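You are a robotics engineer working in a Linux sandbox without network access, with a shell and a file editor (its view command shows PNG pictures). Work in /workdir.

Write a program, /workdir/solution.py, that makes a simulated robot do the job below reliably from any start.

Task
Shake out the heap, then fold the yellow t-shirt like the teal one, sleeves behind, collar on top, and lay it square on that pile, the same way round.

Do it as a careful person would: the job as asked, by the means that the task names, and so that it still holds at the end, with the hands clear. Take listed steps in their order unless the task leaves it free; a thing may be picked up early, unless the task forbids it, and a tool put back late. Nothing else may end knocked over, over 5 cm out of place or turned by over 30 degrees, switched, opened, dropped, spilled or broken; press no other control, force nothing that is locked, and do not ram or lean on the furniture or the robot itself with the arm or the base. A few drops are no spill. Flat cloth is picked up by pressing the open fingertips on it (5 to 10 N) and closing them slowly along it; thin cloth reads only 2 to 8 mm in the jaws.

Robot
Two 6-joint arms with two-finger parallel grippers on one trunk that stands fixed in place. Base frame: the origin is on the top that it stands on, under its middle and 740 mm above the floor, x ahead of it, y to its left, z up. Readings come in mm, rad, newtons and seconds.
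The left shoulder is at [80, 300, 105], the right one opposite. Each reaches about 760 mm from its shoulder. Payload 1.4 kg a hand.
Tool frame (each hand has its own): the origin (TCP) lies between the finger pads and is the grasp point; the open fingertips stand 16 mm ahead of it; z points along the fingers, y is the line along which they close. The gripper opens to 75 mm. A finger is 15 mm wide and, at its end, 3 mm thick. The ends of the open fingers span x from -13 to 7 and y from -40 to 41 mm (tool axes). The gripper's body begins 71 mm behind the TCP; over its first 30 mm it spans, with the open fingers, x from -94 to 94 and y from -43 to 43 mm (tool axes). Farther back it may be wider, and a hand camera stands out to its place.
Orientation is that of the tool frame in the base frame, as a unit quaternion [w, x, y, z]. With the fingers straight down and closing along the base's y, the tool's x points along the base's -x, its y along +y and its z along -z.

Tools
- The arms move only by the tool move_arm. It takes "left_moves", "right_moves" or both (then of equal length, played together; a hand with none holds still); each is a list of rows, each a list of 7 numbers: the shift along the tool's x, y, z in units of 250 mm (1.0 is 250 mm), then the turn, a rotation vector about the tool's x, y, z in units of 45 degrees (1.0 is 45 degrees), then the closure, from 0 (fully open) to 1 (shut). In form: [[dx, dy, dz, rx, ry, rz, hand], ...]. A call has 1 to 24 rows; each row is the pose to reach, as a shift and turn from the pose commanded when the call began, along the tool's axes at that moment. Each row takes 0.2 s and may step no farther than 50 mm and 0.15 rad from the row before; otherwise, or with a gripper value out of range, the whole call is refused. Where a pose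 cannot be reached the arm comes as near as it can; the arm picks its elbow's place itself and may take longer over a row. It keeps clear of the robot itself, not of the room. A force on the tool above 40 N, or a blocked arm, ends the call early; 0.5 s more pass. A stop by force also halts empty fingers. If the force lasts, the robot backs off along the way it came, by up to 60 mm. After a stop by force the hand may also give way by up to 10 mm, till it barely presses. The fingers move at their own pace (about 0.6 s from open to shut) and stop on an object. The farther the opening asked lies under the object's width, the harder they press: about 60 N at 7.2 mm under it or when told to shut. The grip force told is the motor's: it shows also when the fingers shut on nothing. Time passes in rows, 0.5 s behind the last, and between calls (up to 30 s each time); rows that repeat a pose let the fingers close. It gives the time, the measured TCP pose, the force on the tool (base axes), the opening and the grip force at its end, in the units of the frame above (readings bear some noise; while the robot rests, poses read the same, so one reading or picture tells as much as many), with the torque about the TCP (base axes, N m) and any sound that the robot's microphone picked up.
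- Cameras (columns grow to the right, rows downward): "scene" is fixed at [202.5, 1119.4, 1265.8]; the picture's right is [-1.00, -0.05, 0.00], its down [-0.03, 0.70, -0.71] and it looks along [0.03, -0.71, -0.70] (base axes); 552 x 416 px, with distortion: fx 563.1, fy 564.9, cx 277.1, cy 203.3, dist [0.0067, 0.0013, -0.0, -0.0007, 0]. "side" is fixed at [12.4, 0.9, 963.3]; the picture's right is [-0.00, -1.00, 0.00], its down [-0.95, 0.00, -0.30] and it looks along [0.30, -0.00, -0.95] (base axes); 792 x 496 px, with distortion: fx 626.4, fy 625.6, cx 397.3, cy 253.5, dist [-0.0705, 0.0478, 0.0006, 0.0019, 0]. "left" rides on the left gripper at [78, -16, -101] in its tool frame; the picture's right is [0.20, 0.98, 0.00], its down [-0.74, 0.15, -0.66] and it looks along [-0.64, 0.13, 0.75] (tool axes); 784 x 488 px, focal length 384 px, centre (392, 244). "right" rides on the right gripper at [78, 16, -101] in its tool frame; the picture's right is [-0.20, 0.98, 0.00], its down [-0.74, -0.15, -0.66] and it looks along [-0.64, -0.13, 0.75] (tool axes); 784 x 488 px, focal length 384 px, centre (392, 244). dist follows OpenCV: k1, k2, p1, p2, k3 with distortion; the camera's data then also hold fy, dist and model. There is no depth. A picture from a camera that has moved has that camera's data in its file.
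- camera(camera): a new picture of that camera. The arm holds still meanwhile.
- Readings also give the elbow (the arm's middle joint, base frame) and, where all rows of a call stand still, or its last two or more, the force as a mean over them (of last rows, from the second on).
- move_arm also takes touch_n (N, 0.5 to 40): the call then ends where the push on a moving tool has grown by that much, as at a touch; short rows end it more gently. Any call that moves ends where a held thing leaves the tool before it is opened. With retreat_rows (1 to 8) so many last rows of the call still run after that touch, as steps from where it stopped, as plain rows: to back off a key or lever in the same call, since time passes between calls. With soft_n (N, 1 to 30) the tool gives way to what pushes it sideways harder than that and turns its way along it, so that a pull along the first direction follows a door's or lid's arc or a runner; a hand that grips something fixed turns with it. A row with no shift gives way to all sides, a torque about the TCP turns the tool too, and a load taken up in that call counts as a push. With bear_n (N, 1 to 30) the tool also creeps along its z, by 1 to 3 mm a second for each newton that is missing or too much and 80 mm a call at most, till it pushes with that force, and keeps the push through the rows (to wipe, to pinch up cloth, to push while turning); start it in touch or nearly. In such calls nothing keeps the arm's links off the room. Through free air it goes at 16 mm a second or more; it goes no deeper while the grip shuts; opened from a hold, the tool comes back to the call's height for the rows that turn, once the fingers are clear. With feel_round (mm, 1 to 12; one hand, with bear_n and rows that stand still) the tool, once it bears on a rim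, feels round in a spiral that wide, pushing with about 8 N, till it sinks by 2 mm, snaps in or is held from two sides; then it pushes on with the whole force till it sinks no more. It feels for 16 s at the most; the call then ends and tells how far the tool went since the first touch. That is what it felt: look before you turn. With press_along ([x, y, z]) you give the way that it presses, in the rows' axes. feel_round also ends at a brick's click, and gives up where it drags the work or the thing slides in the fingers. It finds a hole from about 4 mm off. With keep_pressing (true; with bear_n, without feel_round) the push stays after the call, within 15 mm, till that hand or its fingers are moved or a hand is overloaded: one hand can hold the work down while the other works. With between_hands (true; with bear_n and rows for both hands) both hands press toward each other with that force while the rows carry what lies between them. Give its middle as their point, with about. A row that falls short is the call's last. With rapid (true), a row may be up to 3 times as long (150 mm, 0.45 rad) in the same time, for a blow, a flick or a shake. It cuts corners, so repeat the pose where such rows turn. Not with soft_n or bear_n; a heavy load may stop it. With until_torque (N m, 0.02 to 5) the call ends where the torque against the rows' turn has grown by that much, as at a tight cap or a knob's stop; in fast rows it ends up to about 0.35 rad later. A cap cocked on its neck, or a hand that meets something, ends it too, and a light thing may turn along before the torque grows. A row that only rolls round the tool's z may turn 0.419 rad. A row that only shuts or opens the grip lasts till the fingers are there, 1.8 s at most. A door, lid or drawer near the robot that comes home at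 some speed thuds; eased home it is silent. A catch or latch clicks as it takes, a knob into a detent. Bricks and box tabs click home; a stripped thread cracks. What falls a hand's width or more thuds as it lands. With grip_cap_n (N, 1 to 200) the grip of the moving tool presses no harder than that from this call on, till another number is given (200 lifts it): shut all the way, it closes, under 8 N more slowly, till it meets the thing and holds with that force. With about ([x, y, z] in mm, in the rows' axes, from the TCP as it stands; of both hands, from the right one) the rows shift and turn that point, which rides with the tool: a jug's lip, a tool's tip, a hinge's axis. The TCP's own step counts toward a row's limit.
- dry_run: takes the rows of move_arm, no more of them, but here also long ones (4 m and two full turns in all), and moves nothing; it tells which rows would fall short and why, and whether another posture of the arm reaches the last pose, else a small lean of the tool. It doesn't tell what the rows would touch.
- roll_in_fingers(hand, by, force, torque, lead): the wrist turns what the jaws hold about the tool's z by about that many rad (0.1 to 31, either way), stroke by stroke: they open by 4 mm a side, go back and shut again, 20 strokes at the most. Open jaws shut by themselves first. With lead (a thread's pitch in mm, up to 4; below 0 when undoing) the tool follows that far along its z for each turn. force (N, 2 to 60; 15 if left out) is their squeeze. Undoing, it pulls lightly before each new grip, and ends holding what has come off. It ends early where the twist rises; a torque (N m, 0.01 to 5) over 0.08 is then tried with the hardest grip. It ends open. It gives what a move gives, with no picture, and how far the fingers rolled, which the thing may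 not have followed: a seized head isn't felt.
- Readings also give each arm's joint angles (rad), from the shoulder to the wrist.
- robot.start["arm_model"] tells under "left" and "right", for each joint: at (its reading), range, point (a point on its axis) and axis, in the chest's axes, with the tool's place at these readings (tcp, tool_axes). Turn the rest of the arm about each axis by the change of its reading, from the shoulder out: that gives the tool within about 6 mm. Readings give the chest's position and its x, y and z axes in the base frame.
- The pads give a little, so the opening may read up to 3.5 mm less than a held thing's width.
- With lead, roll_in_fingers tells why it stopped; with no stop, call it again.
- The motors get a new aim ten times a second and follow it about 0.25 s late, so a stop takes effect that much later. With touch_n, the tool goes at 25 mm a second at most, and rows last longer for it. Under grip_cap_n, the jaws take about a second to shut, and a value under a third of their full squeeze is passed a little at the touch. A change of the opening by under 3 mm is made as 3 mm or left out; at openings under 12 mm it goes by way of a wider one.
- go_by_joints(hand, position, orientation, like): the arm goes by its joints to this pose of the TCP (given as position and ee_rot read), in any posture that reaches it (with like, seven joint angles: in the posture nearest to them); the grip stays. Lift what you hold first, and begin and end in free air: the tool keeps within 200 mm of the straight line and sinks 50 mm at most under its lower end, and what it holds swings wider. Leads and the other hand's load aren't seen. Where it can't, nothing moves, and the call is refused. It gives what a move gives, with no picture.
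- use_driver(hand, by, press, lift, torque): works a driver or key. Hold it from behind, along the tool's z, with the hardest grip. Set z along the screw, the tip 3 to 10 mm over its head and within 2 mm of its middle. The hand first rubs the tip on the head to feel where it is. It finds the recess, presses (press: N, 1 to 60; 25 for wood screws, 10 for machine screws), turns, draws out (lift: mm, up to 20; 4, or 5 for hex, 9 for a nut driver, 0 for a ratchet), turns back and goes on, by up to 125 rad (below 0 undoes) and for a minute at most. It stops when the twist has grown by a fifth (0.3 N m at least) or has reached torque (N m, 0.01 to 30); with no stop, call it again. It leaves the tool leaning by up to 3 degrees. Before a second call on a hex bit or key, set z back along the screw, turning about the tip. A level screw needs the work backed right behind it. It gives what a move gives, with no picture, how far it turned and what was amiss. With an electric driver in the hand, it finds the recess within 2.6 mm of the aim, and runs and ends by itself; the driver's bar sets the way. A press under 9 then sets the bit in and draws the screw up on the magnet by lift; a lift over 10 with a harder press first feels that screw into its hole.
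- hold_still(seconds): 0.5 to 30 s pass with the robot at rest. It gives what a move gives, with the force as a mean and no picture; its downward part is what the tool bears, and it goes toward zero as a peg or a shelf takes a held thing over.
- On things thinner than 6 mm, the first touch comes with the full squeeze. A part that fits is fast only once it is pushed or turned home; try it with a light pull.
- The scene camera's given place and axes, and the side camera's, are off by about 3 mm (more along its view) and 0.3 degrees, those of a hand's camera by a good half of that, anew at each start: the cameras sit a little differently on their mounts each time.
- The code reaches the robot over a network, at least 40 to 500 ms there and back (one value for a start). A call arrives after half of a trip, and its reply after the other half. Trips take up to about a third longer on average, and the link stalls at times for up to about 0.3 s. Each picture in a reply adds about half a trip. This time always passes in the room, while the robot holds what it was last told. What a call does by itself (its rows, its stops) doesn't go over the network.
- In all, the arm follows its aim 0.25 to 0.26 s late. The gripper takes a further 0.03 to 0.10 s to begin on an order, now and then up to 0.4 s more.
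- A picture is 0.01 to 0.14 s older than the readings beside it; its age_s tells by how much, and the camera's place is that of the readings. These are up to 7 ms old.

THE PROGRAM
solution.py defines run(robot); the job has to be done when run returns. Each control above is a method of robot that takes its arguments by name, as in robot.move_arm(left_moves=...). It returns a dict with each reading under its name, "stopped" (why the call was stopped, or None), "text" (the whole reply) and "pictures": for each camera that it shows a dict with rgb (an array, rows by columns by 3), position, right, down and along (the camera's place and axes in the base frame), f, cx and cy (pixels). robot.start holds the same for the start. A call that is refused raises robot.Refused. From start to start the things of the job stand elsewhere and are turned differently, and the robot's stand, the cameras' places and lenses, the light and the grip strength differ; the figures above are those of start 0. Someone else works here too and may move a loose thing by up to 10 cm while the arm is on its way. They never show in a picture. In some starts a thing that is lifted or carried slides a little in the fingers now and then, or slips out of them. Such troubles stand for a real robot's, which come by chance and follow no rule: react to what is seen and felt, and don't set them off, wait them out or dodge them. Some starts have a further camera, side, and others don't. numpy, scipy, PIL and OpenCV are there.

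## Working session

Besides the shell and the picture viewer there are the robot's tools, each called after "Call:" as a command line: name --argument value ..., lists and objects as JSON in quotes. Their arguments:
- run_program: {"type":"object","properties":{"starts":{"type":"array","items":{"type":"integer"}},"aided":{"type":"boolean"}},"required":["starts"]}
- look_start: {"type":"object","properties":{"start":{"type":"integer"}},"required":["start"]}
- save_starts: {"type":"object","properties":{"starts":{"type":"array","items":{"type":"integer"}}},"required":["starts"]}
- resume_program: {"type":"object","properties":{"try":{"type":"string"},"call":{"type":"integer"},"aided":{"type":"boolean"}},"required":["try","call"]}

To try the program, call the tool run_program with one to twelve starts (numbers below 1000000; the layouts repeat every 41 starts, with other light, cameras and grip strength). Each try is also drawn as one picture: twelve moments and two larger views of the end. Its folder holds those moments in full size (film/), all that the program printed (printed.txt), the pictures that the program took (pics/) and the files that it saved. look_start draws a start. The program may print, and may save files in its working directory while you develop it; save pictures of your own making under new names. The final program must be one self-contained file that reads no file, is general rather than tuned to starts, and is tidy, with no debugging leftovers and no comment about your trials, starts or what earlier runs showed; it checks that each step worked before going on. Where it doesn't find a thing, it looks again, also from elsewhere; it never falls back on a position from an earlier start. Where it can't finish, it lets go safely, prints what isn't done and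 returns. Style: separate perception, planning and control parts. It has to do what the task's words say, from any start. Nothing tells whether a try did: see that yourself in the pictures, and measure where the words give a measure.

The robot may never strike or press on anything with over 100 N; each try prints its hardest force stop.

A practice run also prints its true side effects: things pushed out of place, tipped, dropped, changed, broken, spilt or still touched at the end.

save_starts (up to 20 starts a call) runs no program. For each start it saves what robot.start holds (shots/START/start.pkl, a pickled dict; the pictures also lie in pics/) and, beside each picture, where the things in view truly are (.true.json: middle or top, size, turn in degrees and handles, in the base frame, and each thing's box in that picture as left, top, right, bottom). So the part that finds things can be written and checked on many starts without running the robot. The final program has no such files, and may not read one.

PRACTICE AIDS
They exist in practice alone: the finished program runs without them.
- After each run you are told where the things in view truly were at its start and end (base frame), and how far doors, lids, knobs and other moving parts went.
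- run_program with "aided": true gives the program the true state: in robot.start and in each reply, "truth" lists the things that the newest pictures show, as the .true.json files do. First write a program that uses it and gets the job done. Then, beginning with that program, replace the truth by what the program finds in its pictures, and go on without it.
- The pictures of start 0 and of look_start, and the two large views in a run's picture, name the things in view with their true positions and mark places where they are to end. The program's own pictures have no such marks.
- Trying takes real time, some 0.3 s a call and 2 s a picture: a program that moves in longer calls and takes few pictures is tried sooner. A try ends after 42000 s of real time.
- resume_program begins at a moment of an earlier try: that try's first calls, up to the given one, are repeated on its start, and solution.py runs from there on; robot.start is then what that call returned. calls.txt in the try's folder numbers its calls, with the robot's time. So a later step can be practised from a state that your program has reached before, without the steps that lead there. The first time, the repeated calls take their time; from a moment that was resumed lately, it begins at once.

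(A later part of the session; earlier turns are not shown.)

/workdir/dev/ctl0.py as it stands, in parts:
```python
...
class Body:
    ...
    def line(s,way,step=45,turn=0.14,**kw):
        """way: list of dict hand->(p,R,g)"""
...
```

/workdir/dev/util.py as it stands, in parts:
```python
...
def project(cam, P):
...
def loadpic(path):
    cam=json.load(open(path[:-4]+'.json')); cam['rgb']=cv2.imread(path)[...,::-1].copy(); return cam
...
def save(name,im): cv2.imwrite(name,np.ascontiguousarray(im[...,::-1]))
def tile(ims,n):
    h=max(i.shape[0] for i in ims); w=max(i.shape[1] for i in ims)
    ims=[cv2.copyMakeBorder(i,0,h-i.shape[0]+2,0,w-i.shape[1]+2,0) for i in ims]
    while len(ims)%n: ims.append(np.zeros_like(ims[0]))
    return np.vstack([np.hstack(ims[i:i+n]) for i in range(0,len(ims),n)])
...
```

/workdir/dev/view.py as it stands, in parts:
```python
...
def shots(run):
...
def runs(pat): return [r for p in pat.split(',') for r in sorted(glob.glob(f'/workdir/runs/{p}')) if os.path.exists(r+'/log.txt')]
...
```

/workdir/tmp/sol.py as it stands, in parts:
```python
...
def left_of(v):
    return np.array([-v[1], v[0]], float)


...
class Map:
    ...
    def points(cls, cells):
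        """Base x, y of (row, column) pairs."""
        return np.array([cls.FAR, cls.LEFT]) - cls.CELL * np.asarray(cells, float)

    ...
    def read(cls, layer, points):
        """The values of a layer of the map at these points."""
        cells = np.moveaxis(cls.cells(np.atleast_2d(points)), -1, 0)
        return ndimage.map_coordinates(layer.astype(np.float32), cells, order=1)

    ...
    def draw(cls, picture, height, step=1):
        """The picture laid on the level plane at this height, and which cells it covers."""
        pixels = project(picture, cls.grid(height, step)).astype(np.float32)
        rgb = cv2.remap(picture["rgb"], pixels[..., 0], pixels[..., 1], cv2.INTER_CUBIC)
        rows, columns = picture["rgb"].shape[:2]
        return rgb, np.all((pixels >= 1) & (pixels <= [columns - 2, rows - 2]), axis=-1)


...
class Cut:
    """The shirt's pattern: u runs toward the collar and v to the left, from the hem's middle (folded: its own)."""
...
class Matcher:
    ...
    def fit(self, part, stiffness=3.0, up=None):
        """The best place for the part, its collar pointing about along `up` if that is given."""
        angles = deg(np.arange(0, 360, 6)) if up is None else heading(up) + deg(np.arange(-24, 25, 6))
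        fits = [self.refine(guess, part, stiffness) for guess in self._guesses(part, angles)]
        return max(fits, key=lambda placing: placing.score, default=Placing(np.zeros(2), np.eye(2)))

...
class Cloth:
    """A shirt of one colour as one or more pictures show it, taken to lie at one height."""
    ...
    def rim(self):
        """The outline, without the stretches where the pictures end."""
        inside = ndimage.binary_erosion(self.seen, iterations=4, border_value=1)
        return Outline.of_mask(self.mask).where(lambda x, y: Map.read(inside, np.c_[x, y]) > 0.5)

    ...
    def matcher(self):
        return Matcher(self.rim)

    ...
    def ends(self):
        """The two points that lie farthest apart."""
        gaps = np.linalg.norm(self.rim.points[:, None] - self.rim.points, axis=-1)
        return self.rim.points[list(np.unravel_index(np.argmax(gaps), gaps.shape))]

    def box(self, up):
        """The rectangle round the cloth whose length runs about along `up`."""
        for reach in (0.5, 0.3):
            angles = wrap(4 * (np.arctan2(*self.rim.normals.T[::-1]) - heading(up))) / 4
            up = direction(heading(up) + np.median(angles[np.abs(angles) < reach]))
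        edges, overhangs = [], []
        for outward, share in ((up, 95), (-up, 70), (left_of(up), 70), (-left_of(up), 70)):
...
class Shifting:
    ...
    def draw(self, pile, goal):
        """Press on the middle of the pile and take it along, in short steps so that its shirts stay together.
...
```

View /workdir/tmp/b.png

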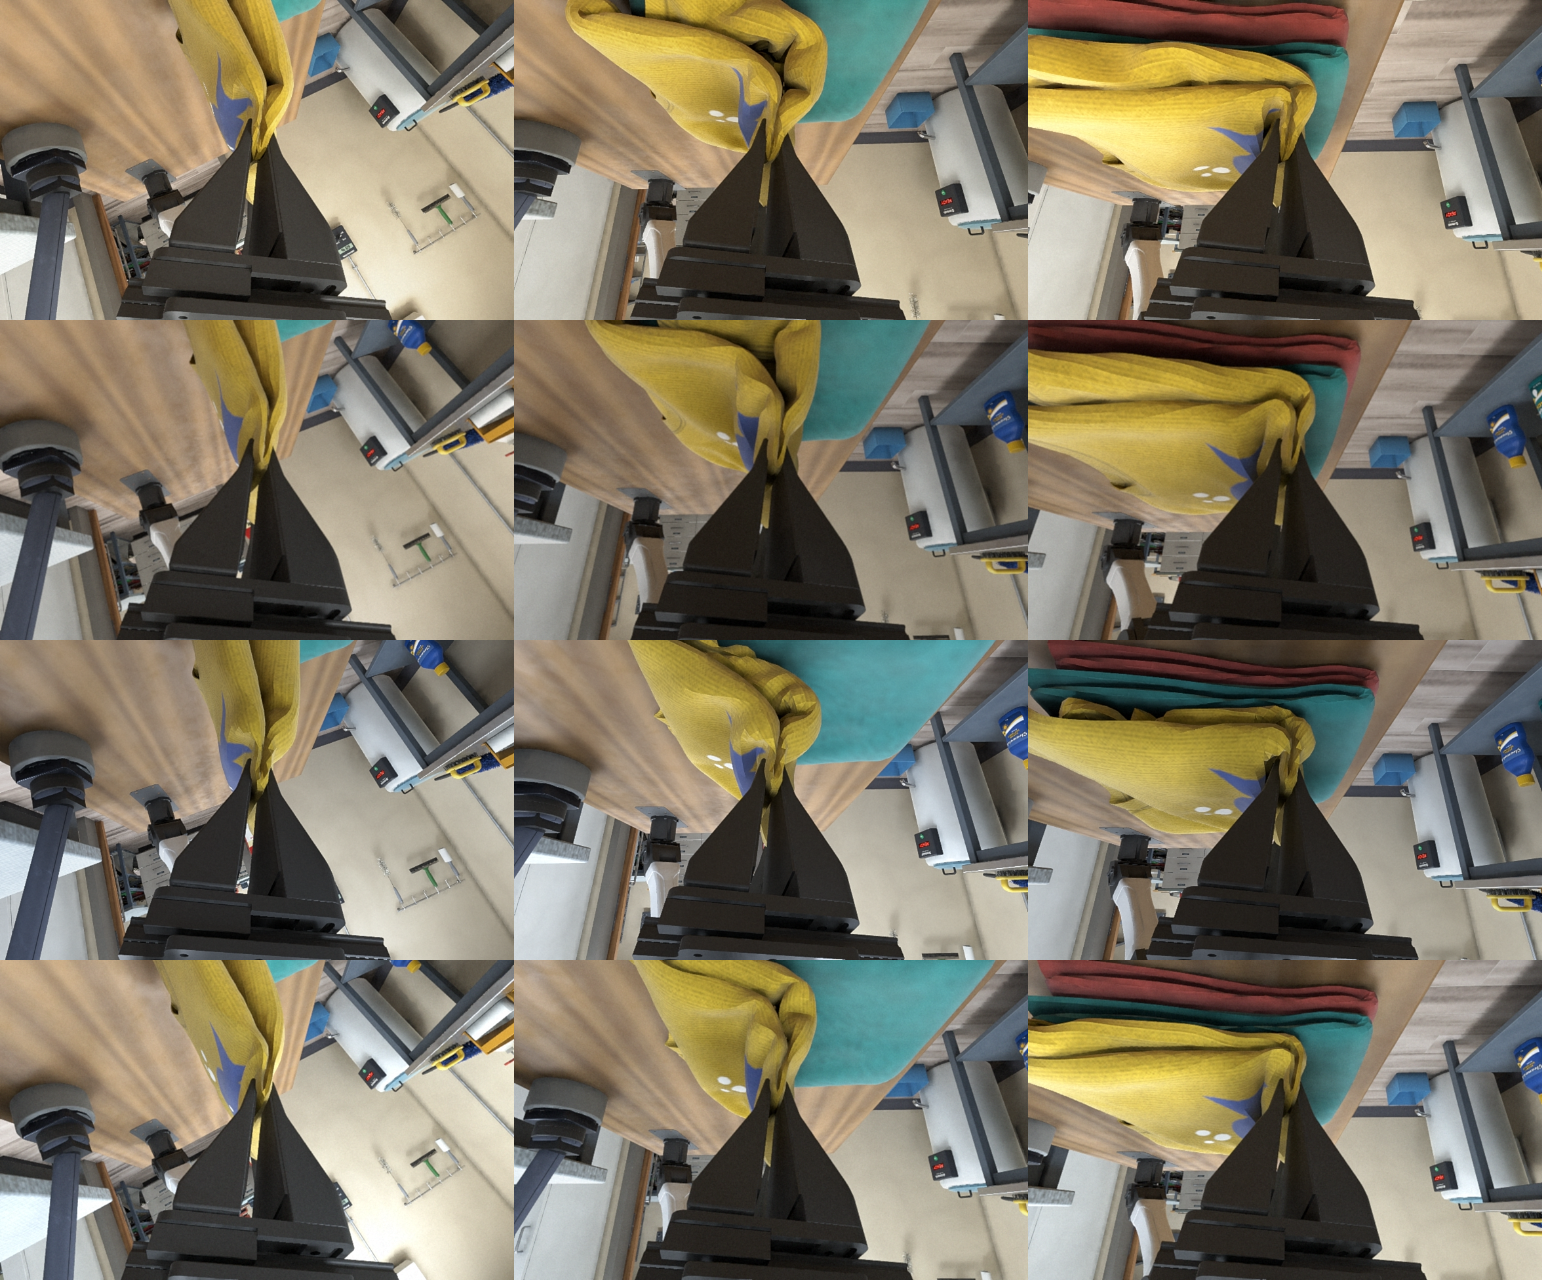

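```bash
cd /workdir && python3 - <<'E'
import sys,pickle,glob,numpy as np,cv2
sys.path.insert(0,'dev')
from util import *
rows=[]
for s in (123,120,127,121):
    d=f'runs/058_start{s}'; row=[]
    for k in ('hang','mid','low'):
        p=pickle.load(open(f'{d}/{k}_scene.pkl','rb'))
        c=project(p,[[390,160,130]])[0].astype(int)
        im=p['rgb'][c[1]-55:c[1]+55,c[0]-75:c[0]+75]
        row.append(cv2.resize(im,None,fx=3,fy=3,interpolation=cv2.INTER_CUBIC))
    rows.append(np.hstack(row))
save('tmp/b.png',np.vstack(rows))
E
```

```text
(no output)
```

View /workdir/tmp/b.png

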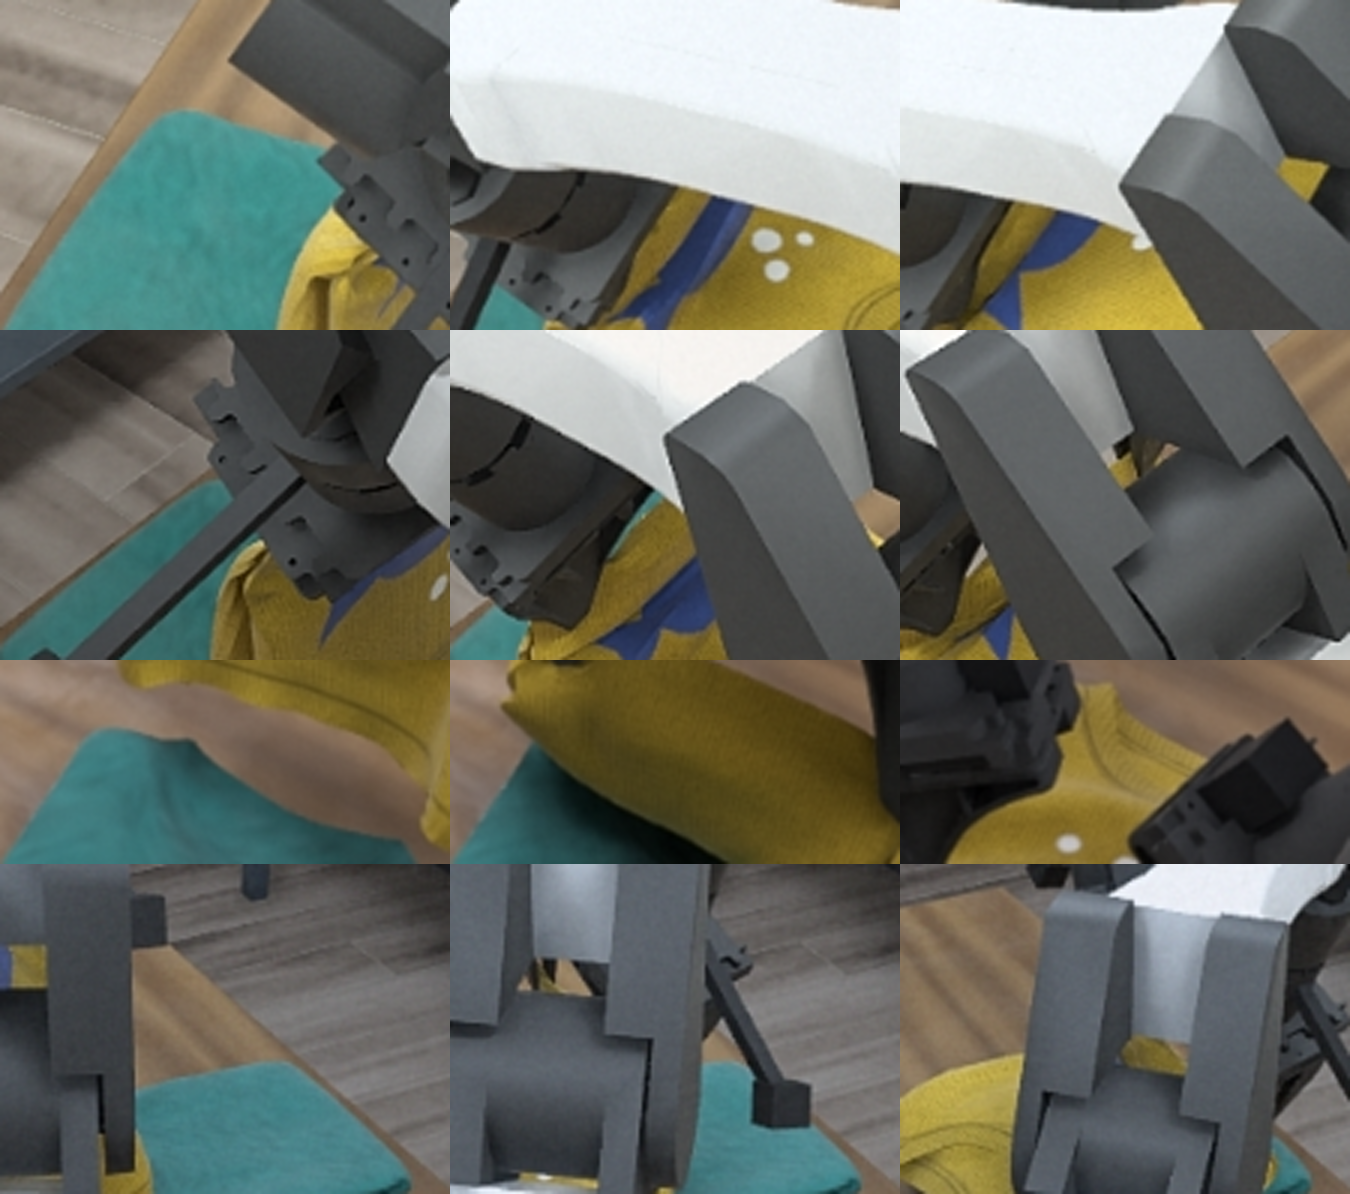

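```bash
cd /workdir && python3 dev/view.py "058_start113,058_start124" 5 "0,10" 2.4; grep -nE "PLAN|pinch|follow|MOVED|fit" runs/058_start113/log.txt | cut -c1-150 | head -70; grep -n -B3 -A3 -iE "force|blocked" runs/058_start116/log.txt | cut -c1-260 | head -30
```

```text
35:fit BODY 0.2 [227.6, -278.7] -10
36:fit HEM 0.39 [416.7, -150.1] -101
37:fit TOP 0.29 [616.1, -35.1] -165
39:PLAN drag True {'right': ([384.0, -326.0], -4, 0)}
44:pinch True [2.2]
47:follow True [2.2]
52:fit BODY 0.31 [473.6, -106.6] -150
53:fit HEM 0.57 [473.8, -106.9] -150
54:fit TOP 0.46 [691.2, 85.7] -150
56:PLAN ends True {'left': ([314.0, 113.0], 17, 0), 'right': ([449.0, -293.0], 35, 0)}
61:pinch True [3.8, 2.2]
66:follow True [3.8, 2.2]
72:fit BODY 0.4 [361.6, -181.3] 110
73:fit HEM 0.69 [210.1, -15.1] -5
74:fit TOP 0.62 [101.7, -229.7] 49
76:PLAN ends True {'left': ([195.0, 182.0], 17, 0), 'right': ([199.0, -250.0], -32, 0)}
81:pinch True [4.9, 3.8]
86:follow True [4.6, 3.8]
91:fit BODY 0.43 [349.2, -194.8] 107
92:fit HEM 0.7 [195.1, -10.9] -7
93:fit TOP 0.62 [78.0, -195.1] 42
95:PLAN ends True {'left': ([191.0, 181.0], 23, 0), 'right': ([183.0, -268.0], -37, 0)}
100:pinch True [3.8, 2.7]
105:follow True [3.5, 2.7]
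110:fit BODY 0.42 [336.9, -185.7] 105
111:fit HEM 0.68 [187.3, -3.1] -5
112:fit TOP 0.63 [76.1, -175.2] 39
114:PLAN drag True {'right': ([180.0, -264.0], -32, 0)}
119:pinch True [2.7]
122:follow True [2.7]
127:fit BODY 0.38 [483.6, -101.2] -145
128:fit HEM 0.67 [483.0, -100.5] -143
129:fit TOP 0.5 [689.9, 59.0] -153
131:PLAN ends True {'left': ([304.0, 126.0], 9, 0), 'right': ([377.0, -327.0], -19, 0)}
136:pinch True [2.7, 2.4]
141:follow True [2.7, 2.4]
146:fit BODY 0.49 [104.6, 96.5] -39
147:fit HEM 0.61 [363.8, 106.6] -91
148:fit TOP 0.87 [93.0, 125.1] -41
150:PLAN drag True {'right': ([194.0, -255.0], -56, 0)}
155:pinch True [2.4]
158:follow True [2.4]
163:fit BODY 0.3 [399.1, 10.3] -147
164:fit HEM 0.56 [399.1, 10.2] -147
165:fit TOP 0.39 [729.1, 31.9] -161
167:PLAN ends True {'left': ([303.0, 125.0], 14, 0), 'right': ([411.0, -313.0], -6, 0)}
172:pinch True [4.1, 2.7]
178:follow True [3.5, 2.4]
317-#202 t=489.4 real 1 move_arm n=6 | l [392, 138, 131] gap 75.0/0 F [-2, 3, -1] 
318-#203 t=491.9 real 1 move_arm n=8 | l [395, 132, 13] gap 74.9/0 F [-1, 0, 5] 
319-feel True {'l': -2.7}
320:#204 t=493.4 real 1 move_arm n=2 | l [392, 141, 13] gap 75.0/0 F [0, 0, 0] stopped in row 2 (left hand): the force on the tool passed its limit at 40 N (the readings are from after the stop); the commanded pose is now the measured one
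321-#205 t=494.9 real 1 move_arm n=3 | l [392, 142, 121] gap 75.0/0 F [-1, 2, 0] 
322-#206 t=497.9 real 2 move_arm n=10 | l [207, -110, 206] gap 75.0/0 F [2, -2, 2] | r [185, -548, 240] gap 73.6/0 F [1, 0, -1] 
323-#207 t=None cam side open=0.31 top=99.0 own=[[421, 255, 64], [410, 309, 60], [309, 258, 58], [299, 249, 55]] neck=[236, 240, 43]
```

View /workdir/tmp/a.png

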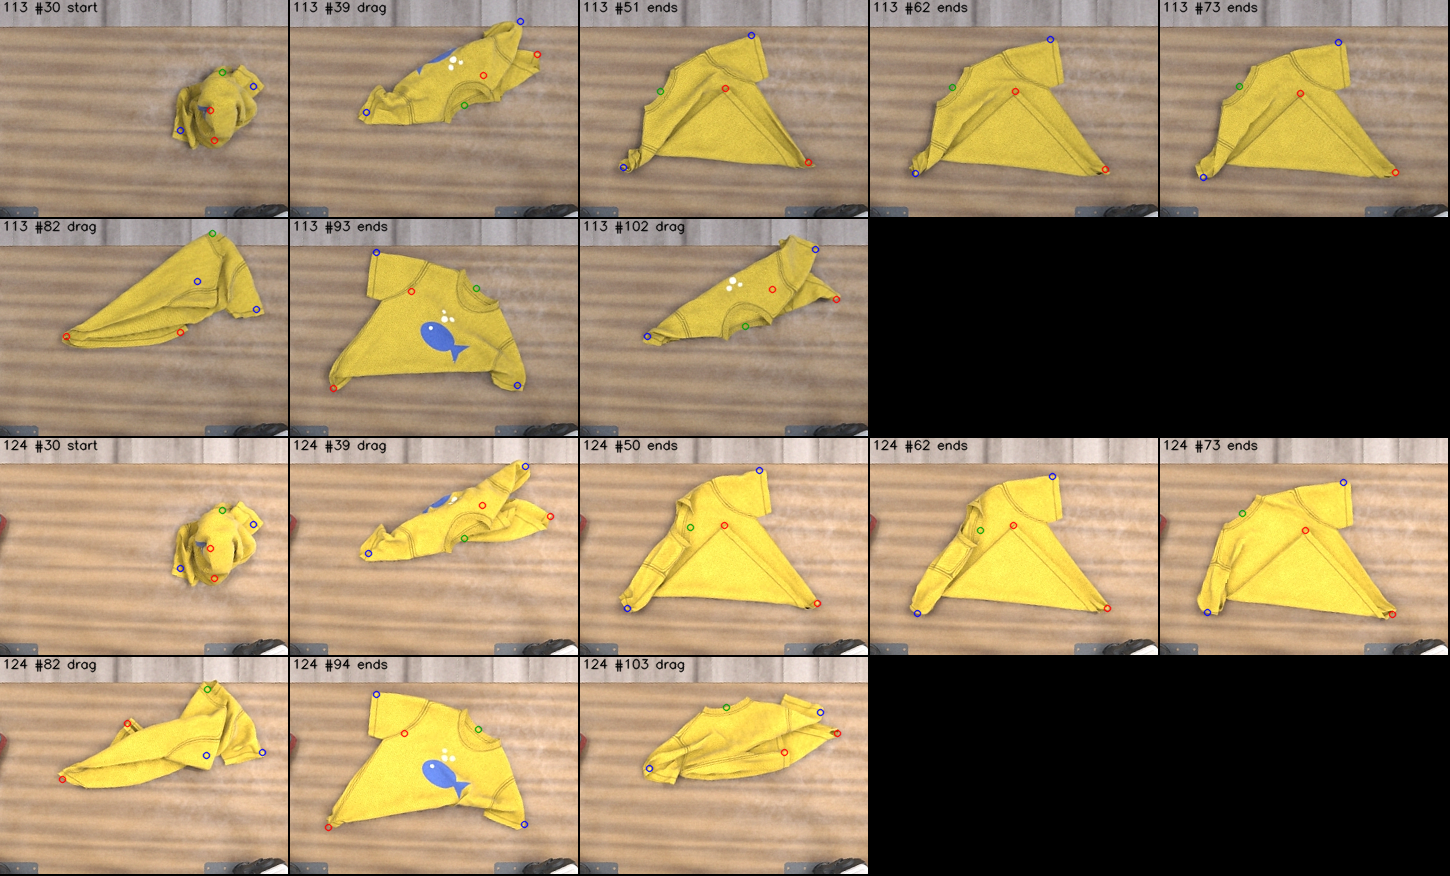

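```bash
cd /workdir && cat dev/view.py; for r in runs/0{45,46,47,48,49,50,51,52,53,54,55,58}_start*; do s=$(grep -E "^PLAN" $r/log.txt 2>/dev/null| awk '{print $2}' | awk '/corner/{exit} {printf "%s", substr($1,1,1)}'); [ -n "$s" ] && echo -n "${r#runs/}:$s " ; done | sed 's/_start/_/g'
```

```text
"""python3 dev/view.py RUNGLOB COLS [slice] [res] [kind]: the parked looks of tries, labelled with the plan before each"""
import sys,re,os; sys.path.insert(0,'/workdir/dev')
from util import *
def shots(run):
    fs=[f for f in sorted(glob.glob(f'{run}/pics/*_side.png')) if not os.path.basename(f).startswith('000')]
    L=open(f'{run}/log.txt').read().split('\n'); out=[]; plan='start'
    for i,l in enumerate(L):
        if l.startswith('PLAN'): plan=l.split()[1]
        if l.startswith(('pinch False','follow False','MOVED')) or (l.startswith('PLAN') and l.split()[2]=='False'): plan+='!'+l[0]
        m=re.match(r'#(\d+) .*cam side open=(\S+) top=(\S+) own=(.*) neck=(.*)',l)
        if m: out.append(dict(n=int(m[1]),own=eval(m[4]),neck=eval(m[5]),plan=plan,kind=L[i+1].split(' ')[0] if L[i+1][:4] in('LOOK','PILE') else 'hover'))
    for f,o in zip(fs[len(fs)-len(out):],out): o['f']=f; o['run']=run.split('start')[-1]
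    return out
def draw(o,res,xr=(70,590),yr=(-400,290),z=5):
    im=ortho(loadpic(o['f']),z=z,xr=xr,yr=yr,res=res).copy()
    if o['own']:
        for p,c in zip(o['own']+[o['neck']],[(255,0,0)]*2+[(0,0,255)]*2+[(0,160,0)]): cv2.circle(im,(int((yr[1]-p[1])/res),int((xr[1]-p[0])/res)),3,c,1,cv2.LINE_AA)
    cv2.putText(im,f"{o['run']} #{o['n']} {o['plan']}",(2,11),0,0.42,(0,0,0),1,cv2.LINE_AA); return im
def runs(pat): return [r for p in pat.split(',') for r in sorted(glob.glob(f'/workdir/runs/{p}')) if os.path.exists(r+'/log.txt')]
if __name__=='__main__':
    n=int(sys.argv[2]); sl=eval('slice('+sys.argv[3]+')'); res=float(sys.argv[4]); ims=[]
    for run in runs(sys.argv[1]):
        S=[o for o in shots(run) if o['kind']=='LOOK']
        if len(sys.argv)>5:
            k=[i for i,o in enumerate(S) if o['plan'].startswith(('side','corner','sleeve'))]
            row=[draw(o,res,yr=(-250,250)) for o in (S[k[0]-1:] if k else [])[sl]]
        else: row=[draw(o,res) for o in S[sl]]
        ims+=row
        if len(sys.argv)<=6:
            while row and len(ims)%n: ims.append(np.zeros_like(row[0]))
    save('/workdir/tmp/a.png',tile(ims,n))
045_14:deehhsshfl 045_19:deehssh 045_21:deehssh 045_28:deehsshfl 045_3:deehssh 045_31:deehssh 045_33:deehssh 045_38:deehss 045_43:deehsshfl 045_5:deddeeedee 045_7:deehsshfl 045_9:dehsshfl 047_101:deehs 047_102:deehssh 047_103:deehh 047_104:deehhhs 047_105:deehhssh 047_106:deeh 047_107:deehs 047_108:deehssh 047_109:deeh 047_110:deehs 047_111:deeedeee 047_112:deeh 049_113:deeh 049_114:deeh 049_115:deeh 049_116:deeh 049_117:deeh 049_118:deeh 049_119:deeh 049_120:deeh 049_121:deeh 049_122:deeh 049_123:deeh 049_124:deeh 053_113:deeeh 053_114:deeh 053_115:deeh 053_116:deeh 053_117:deeh 053_118:deeh 053_119:deehhh 053_120:deeh 053_121:deeedeh 053_122:deeeh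 053_123:deeedede 053_124:deeh 055_113:deeh 055_114:deeedeee 055_115:deeh 055_116:deeh 055_118:deeh 055_120:deeh 055_121:deeh 055_124:deeh 055_125:deehh 055_126:deeh 055_127:deeh 055_128:deeh 058_113:deeedede 058_114:deeh 058_115:deeh 058_116:deeh 058_120:deeh 058_121:deeh 058_123:deeh 058_124:deeedede 058_125:deeeh 058_126:deeh 058_127:deeh 058_128:deeeh 
```

```bash
cd /workdir && python3 - <<'E'
import re
s=open('src/15_shirt.py').read()
s=s.replace('''        return self.rim.points[list(np.unravel_index(np.argmax(gaps), gaps.shape))]
''','''        return self.rim.points[list(np.unravel_index(np.argmax(gaps), gaps.shape))]

    def apex_and_end(self):
        """A shirt that has hung by a cuff and a corner of its hem lies as a triangle; these two points are its cuffs."""
        ends = self.ends()
        apex = self.rim.points[np.argmax(np.abs((self.rim.points - ends[0]) @ left_of(ends[1] - ends[0])))]
        return np.array([apex, ends[np.argmax(np.linalg.norm(ends - apex, axis=1))]])
''')
open('src/15_shirt.py','w').write(s)
E
cat src/*.py > tmp/sol.py; cat > tmp/apex.py <<'E'
import sys; sys.path.insert(0,'dev'); sys.path.insert(0,'tmp')
from view import *
import sol
ims=[]
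for r in runs('045_start5,047_start111,053_start113,053_start12[123],055_start114,058_start12[458],058_start113'):
    S=[o for o in shots(r) if o['kind']=='LOOK']
    k=0
    for a,b in zip(S,S[1:]):
        if a['plan'].startswith('ends') and not b['plan'].startswith('hem') and k<3:
            k+=1
            p=loadpic(a['f']); p={q:(np.array(v) if isinstance(v,list) else v) for q,v in p.items()}
            c=sol.Cloth([p],sol.is_yellow,4.0); im=draw(a,2.8)
            e=c.apex_and_end(); px=[(int((290-q[1])/2.8),int((590-q[0])/2.8)) for q in e]
            cv2.line(im,*px,(255,0,255),1)
            cv2.putText(im,f"{np.linalg.norm(e[0]-e[1]):.0f} T{c.matcher.fit(sol.Cut.TOP).score:.2f} H{c.matcher.fit(sol.Cut.HEM).score:.2f}",(2,178),0,0.42,(0,0,0),1,cv2.LINE_AA)
            ims.append(im)
save('tmp/a.png',tile(ims,6))
E
python3 tmp/apex.py
```

```text
(no output)
```

View /workdir/tmp/a.png

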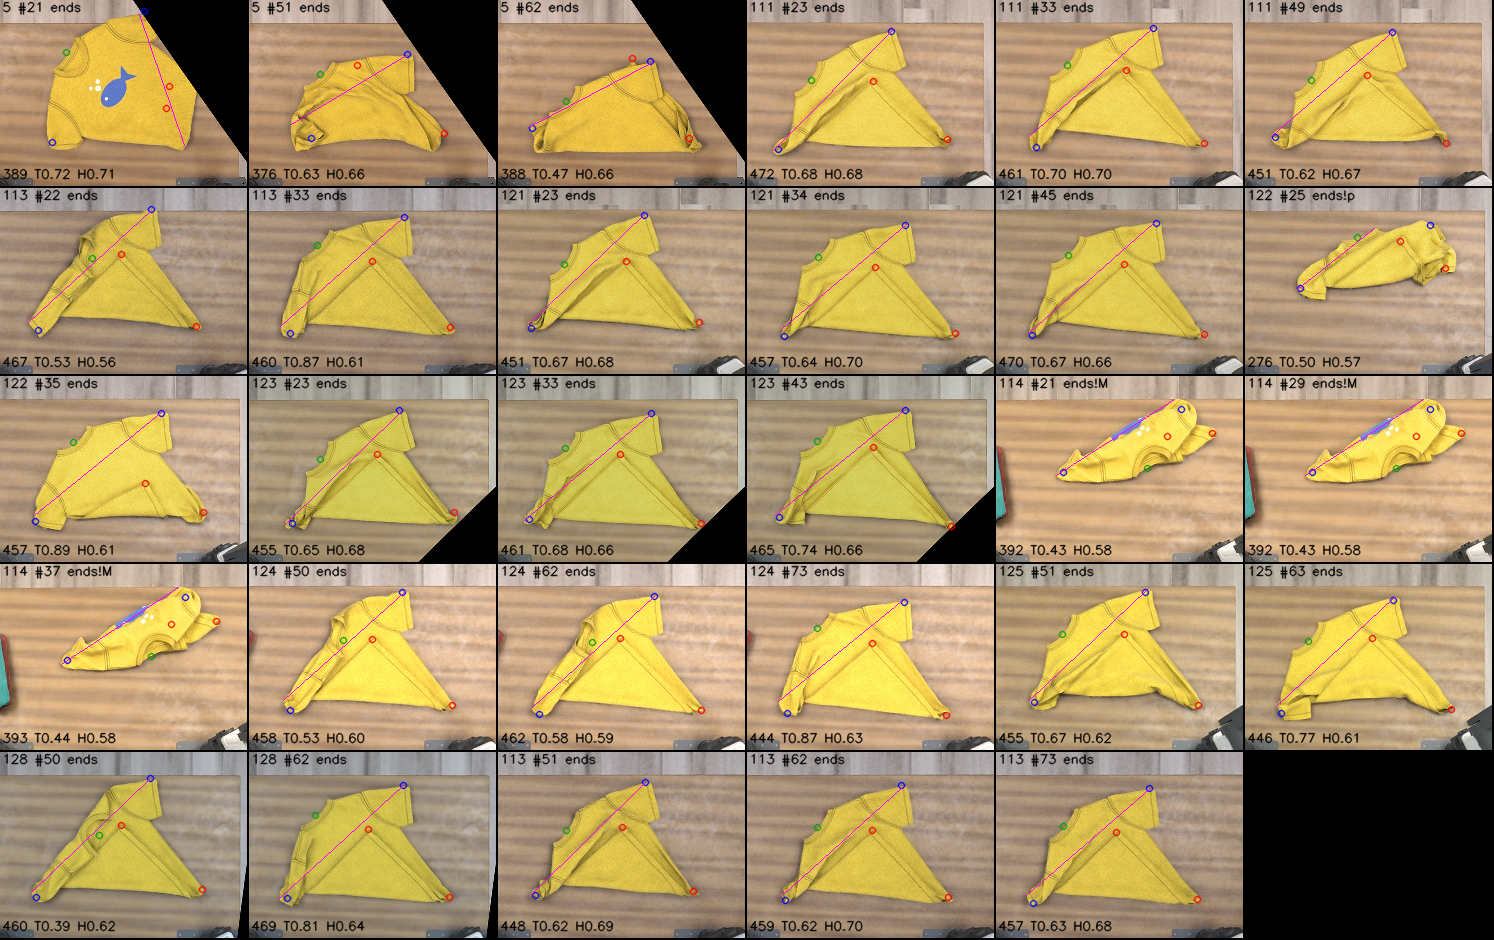

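```bash
cd /workdir && cat tmp/sh.sh; bash tmp/sh.sh "058_start1*" | cut -c1-900; sed -n 300,322p runs/058_start116/log.txt | cut -c1-200
```

```text
#!/bin/bash
for d in runs/$1; do echo "== ${d#runs/}: $(grep -m1 TRUE $d/log.txt | sed "s/[][',()]//g;s/\.0//g")"; grep -E "STROKE|TRUE|FETCHED|BACK|leant|reach|REFUSED|stopp|Error" $d/log.txt | tail -n +2 | sed "s/[][',]//g;s/\.0//g;s/STROKE //;s/goal.*//;s/TRUE//;s/ L 229 W 189 over 0//g" | uniq | cut -c1-150 | tr '\n' ' ' | sed 's/\(draw\|push\|FETCHED\|BACK\)/\n  \1/g'; echo; done
== 058_start113: 

== 058_start114: TRUE teal 277 357 6 red 277 351 3

  draw from (274 355 7) to (l 400 160 0)    
  draw from (380 161 4) to (l 400 160 0)    
  push from (386 163 2) to (r 318 264 9)   (teal 340 272 4) (red 338 265 2) 
  push from (338 272 6) to (l 273 353 15)   (teal 317 365 14) (red 317 354 11) 
  push from (314 364 16) to (l 303 376 15)   (teal 312 379 14) (red 312 368 12) 
  push from (309 378 16) to None  
  BACK True mid 309 378 up -164 mid 274 355 up -173  (teal 312 379 14) (red 312 368 12) 
== 058_start115: TRUE teal 205 565 3 red 205 560 1

  draw from (206 563 4) to (l 400 160 0)    
  push from (388 160 0) to (r 323 266 8)   (teal 349 272 2) (red 349 259 1) 
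  push from (348 274 4) to (l 281 373 29)   (teal 309 400 26) (red 315 394 25) 
  push from (307 400 28) to (l 234 481 39)   (teal 240 498 38) (red 250 493 37) 
  push from (239 495 40) to (l 207 563 12)   (teal 206 573 10) (red 207 556 9) 
  BACK True mid 205 563 up -163 mid 206 563 up -176  (teal 206 573 10) (red 207 556 9) 
== 058_start116: TRUE teal 230 536 -17 red 232 532 -20

  draw from (233 537 -16) to (l 400 160 0)    
  push from (389 158 1) to (r 325 268 7)   (teal 349 281 1) (red 339 262 4) 
  push from (350 284 3) to (l 276 379 32)  #204 t=493.4 real 1 move_arm n=2 | l 392 141 13 gap 75/0 F 0 0 0 stopped in row 2 (left hand): the force on the tool passed its limit at 40 N (the rea  (teal 349 281 1) (red 339 262 4) 
  BACK False mid 350 284 up -177 mid 233 537 up 164  (teal 349 281 1) (red 339 262 4) 
== 058_start120: TRUE teal 344 441 19 red 346 435 16

  draw from (344 442 20) to (l 400 160 0)    
  push from (386 171 2) to (r 363 283 3)   (teal 374 288 -1) (red 376 290 -3) 
  push from (375 290 1) to (l 358 358 11)   (teal 366 354 11) (red 366 348 9) 
  push from (366 356 12) to (l 343 442 15)   (teal 346 438 14) (red 346 432 12) 
  BACK True mid 345 439 up -164 mid 344 442 up -160  (teal 346 438 14) (red 346 432 12) 
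== 058_start121: TRUE teal 287 433 10 red 287 424 7

  draw from (290 433 10) to (l 400 160 0)    
  push from (383 166 -1) to (r 330 273 6)   (teal 349 276 1) (red 350 268 -1) 
  push from (352 277 3) to (l 314 350 23)   (teal 321 360 21) (red 324 352 19) 
  push from (323 360 23) to (l 288 432 18)   (teal 291 437 18) (red 293 425 15) 
  BACK True mid 293 436 up -160 mid 290 433 up -170  (teal 291 437 18) (red 293 425 15) 
== 058_start123: TRUE teal 245 495 4 red 244 490 1

  draw from (242 492 4) to (l 400 160 0)    
  push from (384 165 -2) to (r 322 268 8)   (teal 352 274 0) (red 348 265 0) 
  push from (349 272 2) to (l 279 370 30)   (teal 309 389 24) (red 309 383 24) 
  push from (305 386 26) to (l 233 486 12)   (teal 272 498 6) (red 267 485 5) 
  push from (269 495 7) to None  
  BACK True mid 269 495 up -173 mid 242 492 up -176  (teal 272 498 6) (red 267 485 5) 
== 058_start124: 

== 058_start125: TRUE teal 244 514 5 red 243 508 2

  draw from (246 513 6) to (l 400 160 0)    
  push from (385 164 -1) to (r 325 269 7)   (teal 347 282 2) (red 345 271 1) 
  push from (348 281 4) to (l 286 384 27)   (teal 308 402 24) (red 311 395 23) 
  push from (308 400 25) to (l 237 508 14)   (teal 256 518 11) (red 255 502 10) 
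  BACK True mid 256 513 up -166 mid 246 513 up -174  (teal 256 518 11) (red 255 502 10) 
== 058_start126: TRUE teal 259 434 6 red 259 427 4

  draw from (262 431 7) to (l 400 160 0)    
  push from (385 162 -2) to (r 322 267 8)   (teal 341 275 3) (red 337 265 1) 
  push from (343 274 5) to (l 285 346 33)   (teal 304 363 29) (red 307 359 28) 
  push from (305 361 31) to (l 258 428 15)   (teal 272 437 14) (red 270 424 12) 
  BACK True mid 274 435 up -164 mid 262 431 up -173  (teal 272 437 14) (red 270 424 12) 
== 058_start127: TRUE teal 299 368 -8 red 301 370 -11

  draw from (299 369 -7) to (l 400 160 0)    
  push from (381 161 2) to (r 321 270 7)   (teal 353 263 3) (red 356 254 -2) 
  push from (350 267 4) to (l 292 365 1)   (teal 343 369 3) (red 345 360 -2) 
  push from (339 373 4) to None  
  BACK True mid 339 373 up -176 mid 299 369 up 173  (teal 343 369 3) (red 345 360 -2) 
== 058_start128: TRUE teal 216 504 3 red 217 500 0

  draw from (216 500 3) to (l 400 160 0)    
  push from (383 163 -1) to (r 319 266 9)   (teal 345 270 5) (red 341 266 3) 
  push from (342 266 7) to (l 269 361 32)   (teal 297 382 30) (red 296 383 28) 
  push from (291 374 32) to (l 244 418 44)   (teal 257 433 43) (red 258 433 41) 
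  push from (248 419 45) to (l 220 501 11)   (teal 221 507 10) (red 217 499 8) 
  BACK True mid 219 499 up -166 mid 216 500 up -177  (teal 221 507 10) (red 217 499 8) 
#190 t=459.6 real 12 move_arm n=2 | r [399, 160, 32] gap 73.6/0 F [-5, -6, -1] 
#191 t=460.9 real 13 move_arm n=2 | r [385, 183, 32] gap 73.6/0 F [-1, -4, -1] 
#192 t=462.2 real 13 move_arm n=2 | r [386, 173, 33] gap 73.5/0 F [3, 6, 2] 
#193 t=463.7 real 9 move_arm n=3 | r [382, 160, 142] gap 73.6/0 F [-2, -2, 0] 
#194 t=468.4 real 3 move_arm n=18 | l [187, 541, 307] gap 44.9/0 F [-1, 0, -1] | r [371, -482, 210] gap 73.6/0 F [2, -2, 1] 
#195 t=474.1 real 4 move_arm n=24 | l [340, 12, 227] gap 44.9/0 F [-1, 1, -1] | r [185, -549, 241] gap 73.6/0 F [1, -1, 1] 
#196 t=475.9 real 1 move_arm n=4 | l [203, -109, 211] gap 44.9/0 F [-2, 2, -2] | r [185, -549, 241] gap 73.6/0 F [1, -1, 1] 
#197 t=None cam side open=0.31 top=99.0 own=[[421, 255, 64], [410, 309, 60], [309, 258, 58], [299, 249, 55]] neck=[236, 240, 43]
#198 t=481.0 real 4 move_arm n=18 | l [278, 505, 234] gap 44.9/0 F [0, 1, 2] | r [185, -548, 241] gap 73.6/0 F [1, -1, -1] 
#199 t=482.5 real 1 move_arm n=3 | l [190, 544, 235] gap 44.9/0 F [2, 2, 1] | r [185, -548, 241] gap 73.6/0 F [1, 0, 0] 
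#200 t=None cam side open=0.31 top=99.0 own=[[421, 255, 64], [410, 309, 60], [309, 258, 58], [299, 249, 55]] neck=[236, 240, 43]
LOOK
TRUE [('teal', [349.0, 281.0], 1), ('red', [339.0, 262.0], 4)]
fit None 0.92 [349.7, 284.0] -177
pile mid [350.0, 284.0] up -177 L 229 W 189 over 0
STROKE push from (350, 284, 3) to ('l', 276, 379, 32) goal (233, 537, -16)
#201 t=487.2 real 2 move_arm n=15 | l [403, 294, 161] gap 65.5/0 F [-5, 2, -2] 
#202 t=489.4 real 1 move_arm n=6 | l [392, 138, 131] gap 75.0/0 F [-2, 3, -1] 
#203 t=491.9 real 1 move_arm n=8 | l [395, 132, 13] gap 74.9/0 F [-1, 0, 5] 
feel True {'l': -2.7}
#204 t=493.4 real 1 move_arm n=2 | l [392, 141, 13] gap 75.0/0 F [0, 0, 0] stopped in row 2 (left hand): the force on the tool passed its limit at 40 N (the readings are from after the stop); the comm
#205 t=494.9 real 1 move_arm n=3 | l [392, 142, 121] gap 75.0/0 F [-1, 2, 0] 
#206 t=497.9 real 2 move_arm n=10 | l [207, -110, 206] gap 75.0/0 F [2, -2, 2] | r [185, -548, 240] gap 73.6/0 F [1, 0, -1] 
```

```bash
cd /workdir && for s in 114 115 120 121 123 126 127; do echo "== $s"; awk '/^PLAN half/{f=1} f' runs/058_start$s/log.txt | grep -E "cam side|^PLAN" | sed 's/t=None cam side//; s/True.*//' | awk '/PLAN/{p=$2; next} {l[p]=l[p] "\n" $0} END{split(l["half"],a,"\n"); print "strip " a[2]; split(l["fetch"],a,"\n"); print "packet" a[3]; n=split(l["lay"],a,"\n"); print "hang  " a[3]; print "mid   " a[4]; print "laid  " a[7]}' | sed 's/, /,/g'; done
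```

```text
== 114
strip #105  open=0.53 top=44.0 own=[[142,-28,18],[145,18,15],[437,-39,14],[488,-3,19]] neck=[549,-13,-23]
packet#123  open=0.27 top=40.0 own=[[408,-80,4],[396,-12,7],[293,-77,11],[345,-43,17]] neck=[419,-51,3]
hang  #161  open=0.1 top=281.0 own=[[289,95,78],[284,211,93],[263,131,177],[273,155,122]] neck=[264,157,57]
mid   #165  open=0.2 top=153.0 own=[[295,95,43],[301,211,49],[352,131,62],[318,153,48]] neck=[261,152,7]
laid  #176  open=0.3 top=75.0 own=[[312,91,48],[316,209,45],[384,133,58],[337,153,62]] neck=[276,145,43]
== 115
strip #106  open=0.54 top=44.0 own=[[142,-28,17],[145,24,16],[439,1,5],[481,1,19]] neck=[549,5,-20]
packet#124  open=0.27 top=43.0 own=[[402,-90,5],[390,-17,4],[276,-49,5],[318,-49,16]] neck=[397,-48,2]
hang  #154  open=0.09 top=268.0 own=[[274,84,71],[282,209,73],[245,161,163],[262,154,139]] neck=[252,152,59]
mid   #158  open=0.19 top=150.0 own=[[256,86,5],[264,213,12],[305,167,69],[292,151,58]] neck=[233,150,2]
laid  #169  open=0.3 top=75.0 own=[[294,64,45],[288,212,47],[374,163,69],[356,146,68]] neck=[277,141,43]
== 120
strip #107  open=0.53 top=44.0 own=[[134,-27,16],[135,24,13],[464,12,12],[473,-8,21]] neck=[547,-9,-9]
packet#125  open=0.27 top=44.0 own=[[401,-87,9],[405,-14,18],[331,-31,11],[341,-53,17]] neck=[417,-54,2]
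hang  #154  open=0.1 top=282.0 own=[[290,118,89],[281,240,92],[271,198,146],[276,173,138]] neck=[260,175,63]
mid   #158  open=0.21 top=155.0 own=[[303,108,45],[311,254,49],[336,198,51],[333,168,51]] neck=[260,166,12]
laid  #169  open=0.3 top=76.0 own=[[326,102,48],[316,257,51],[359,201,54],[355,171,55]] neck=[281,164,43]
== 121
strip #108  open=0.52 top=49.0 own=[[145,-26,16],[142,14,18],[431,1,14],[491,7,22]] neck=[546,13,-21]
packet#126  open=0.27 top=40.0 own=[[405,-64,4],[397,-13,4],[278,-54,12],[340,-42,17]] neck=[408,-36,2]
hang  #155  open=0.09 top=269.0 own=[[260,104,70],[269,231,76],[257,173,182],[254,169,116]] neck=[235,178,55]
mid   #159  open=0.18 top=149.0 own=[[249,102,5],[265,244,20],[326,169,49],[275,172,49]] neck=[229,173,2]
laid  #170  open=0.29 top=72.0 own=[[277,79,44],[285,244,45],[371,169,46],[319,169,58]] neck=[260,161,36]
== 123
strip #106  open=0.5 top=43.0 own=[[144,-36,15],[143,12,13],[484,4,13],[489,-10,18]] neck=[550,-5,-25]
packet#124  open=0.26 top=40.0 own=[[399,-82,6],[392,-14,4],[323,-29,11],[327,-42,15]] neck=[403,-38,3]
hang  #153  open=0.1 top=275.0 own=[[288,101,77],[296,243,86],[276,209,130],[283,192,126]] neck=[265,190,55]
mid   #157  open=0.21 top=151.0 own=[[291,100,44],[308,238,52],[321,203,51],[327,185,50]] neck=[258,181,12]
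laid  #168  open=0.3 top=77.0 own=[[314,89,48],[344,240,57],[348,200,57],[345,185,58]] neck=[282,179,43]
== 126
strip #108  open=0.52 top=43.0 own=[[139,-33,16],[138,31,10],[472,23,17],[488,-22,27]] neck=[548,-18,-21]
packet#126  open=0.27 top=40.0 own=[[394,-87,4],[388,-14,7],[313,-17,12],[332,-55,21]] neck=[403,-57,3]
hang  #155  open=0.1 top=274.0 own=[[286,100,77],[293,230,86],[277,210,139],[275,163,127]] neck=[272,155,57]
mid   #159  open=0.2 top=153.0 own=[[291,104,45],[312,236,48],[333,208,56],[323,162,50]] neck=[273,158,43]
laid  #170  open=0.3 top=77.0 own=[[302,97,46],[315,236,46],[350,210,55],[343,161,61]] neck=[275,156,43]
== 127
strip #106  open=0.51 top=40.0 own=[[149,-35,17],[146,12,13],[437,-21,16],[493,-13,17]] neck=[552,-6,-23]
packet#124  open=0.26 top=39.0 own=[[397,-74,6],[390,-9,4],[266,-56,11],[322,-45,15]] neck=[394,-34,2]
hang  #152  open=0.1 top=271.0 own=[[269,97,66],[287,229,77],[250,156,180],[255,166,125]] neck=[247,169,55]
mid   #156  open=0.17 top=154.0 own=[[252,108,7],[274,235,27],[316,154,64],[271,158,59]] neck=[233,167,2]
laid  #167  open=0.29 top=78.0 own=[[288,83,53],[314,242,44],[382,161,56],[337,158,61]] neck=[263,157,41]
```

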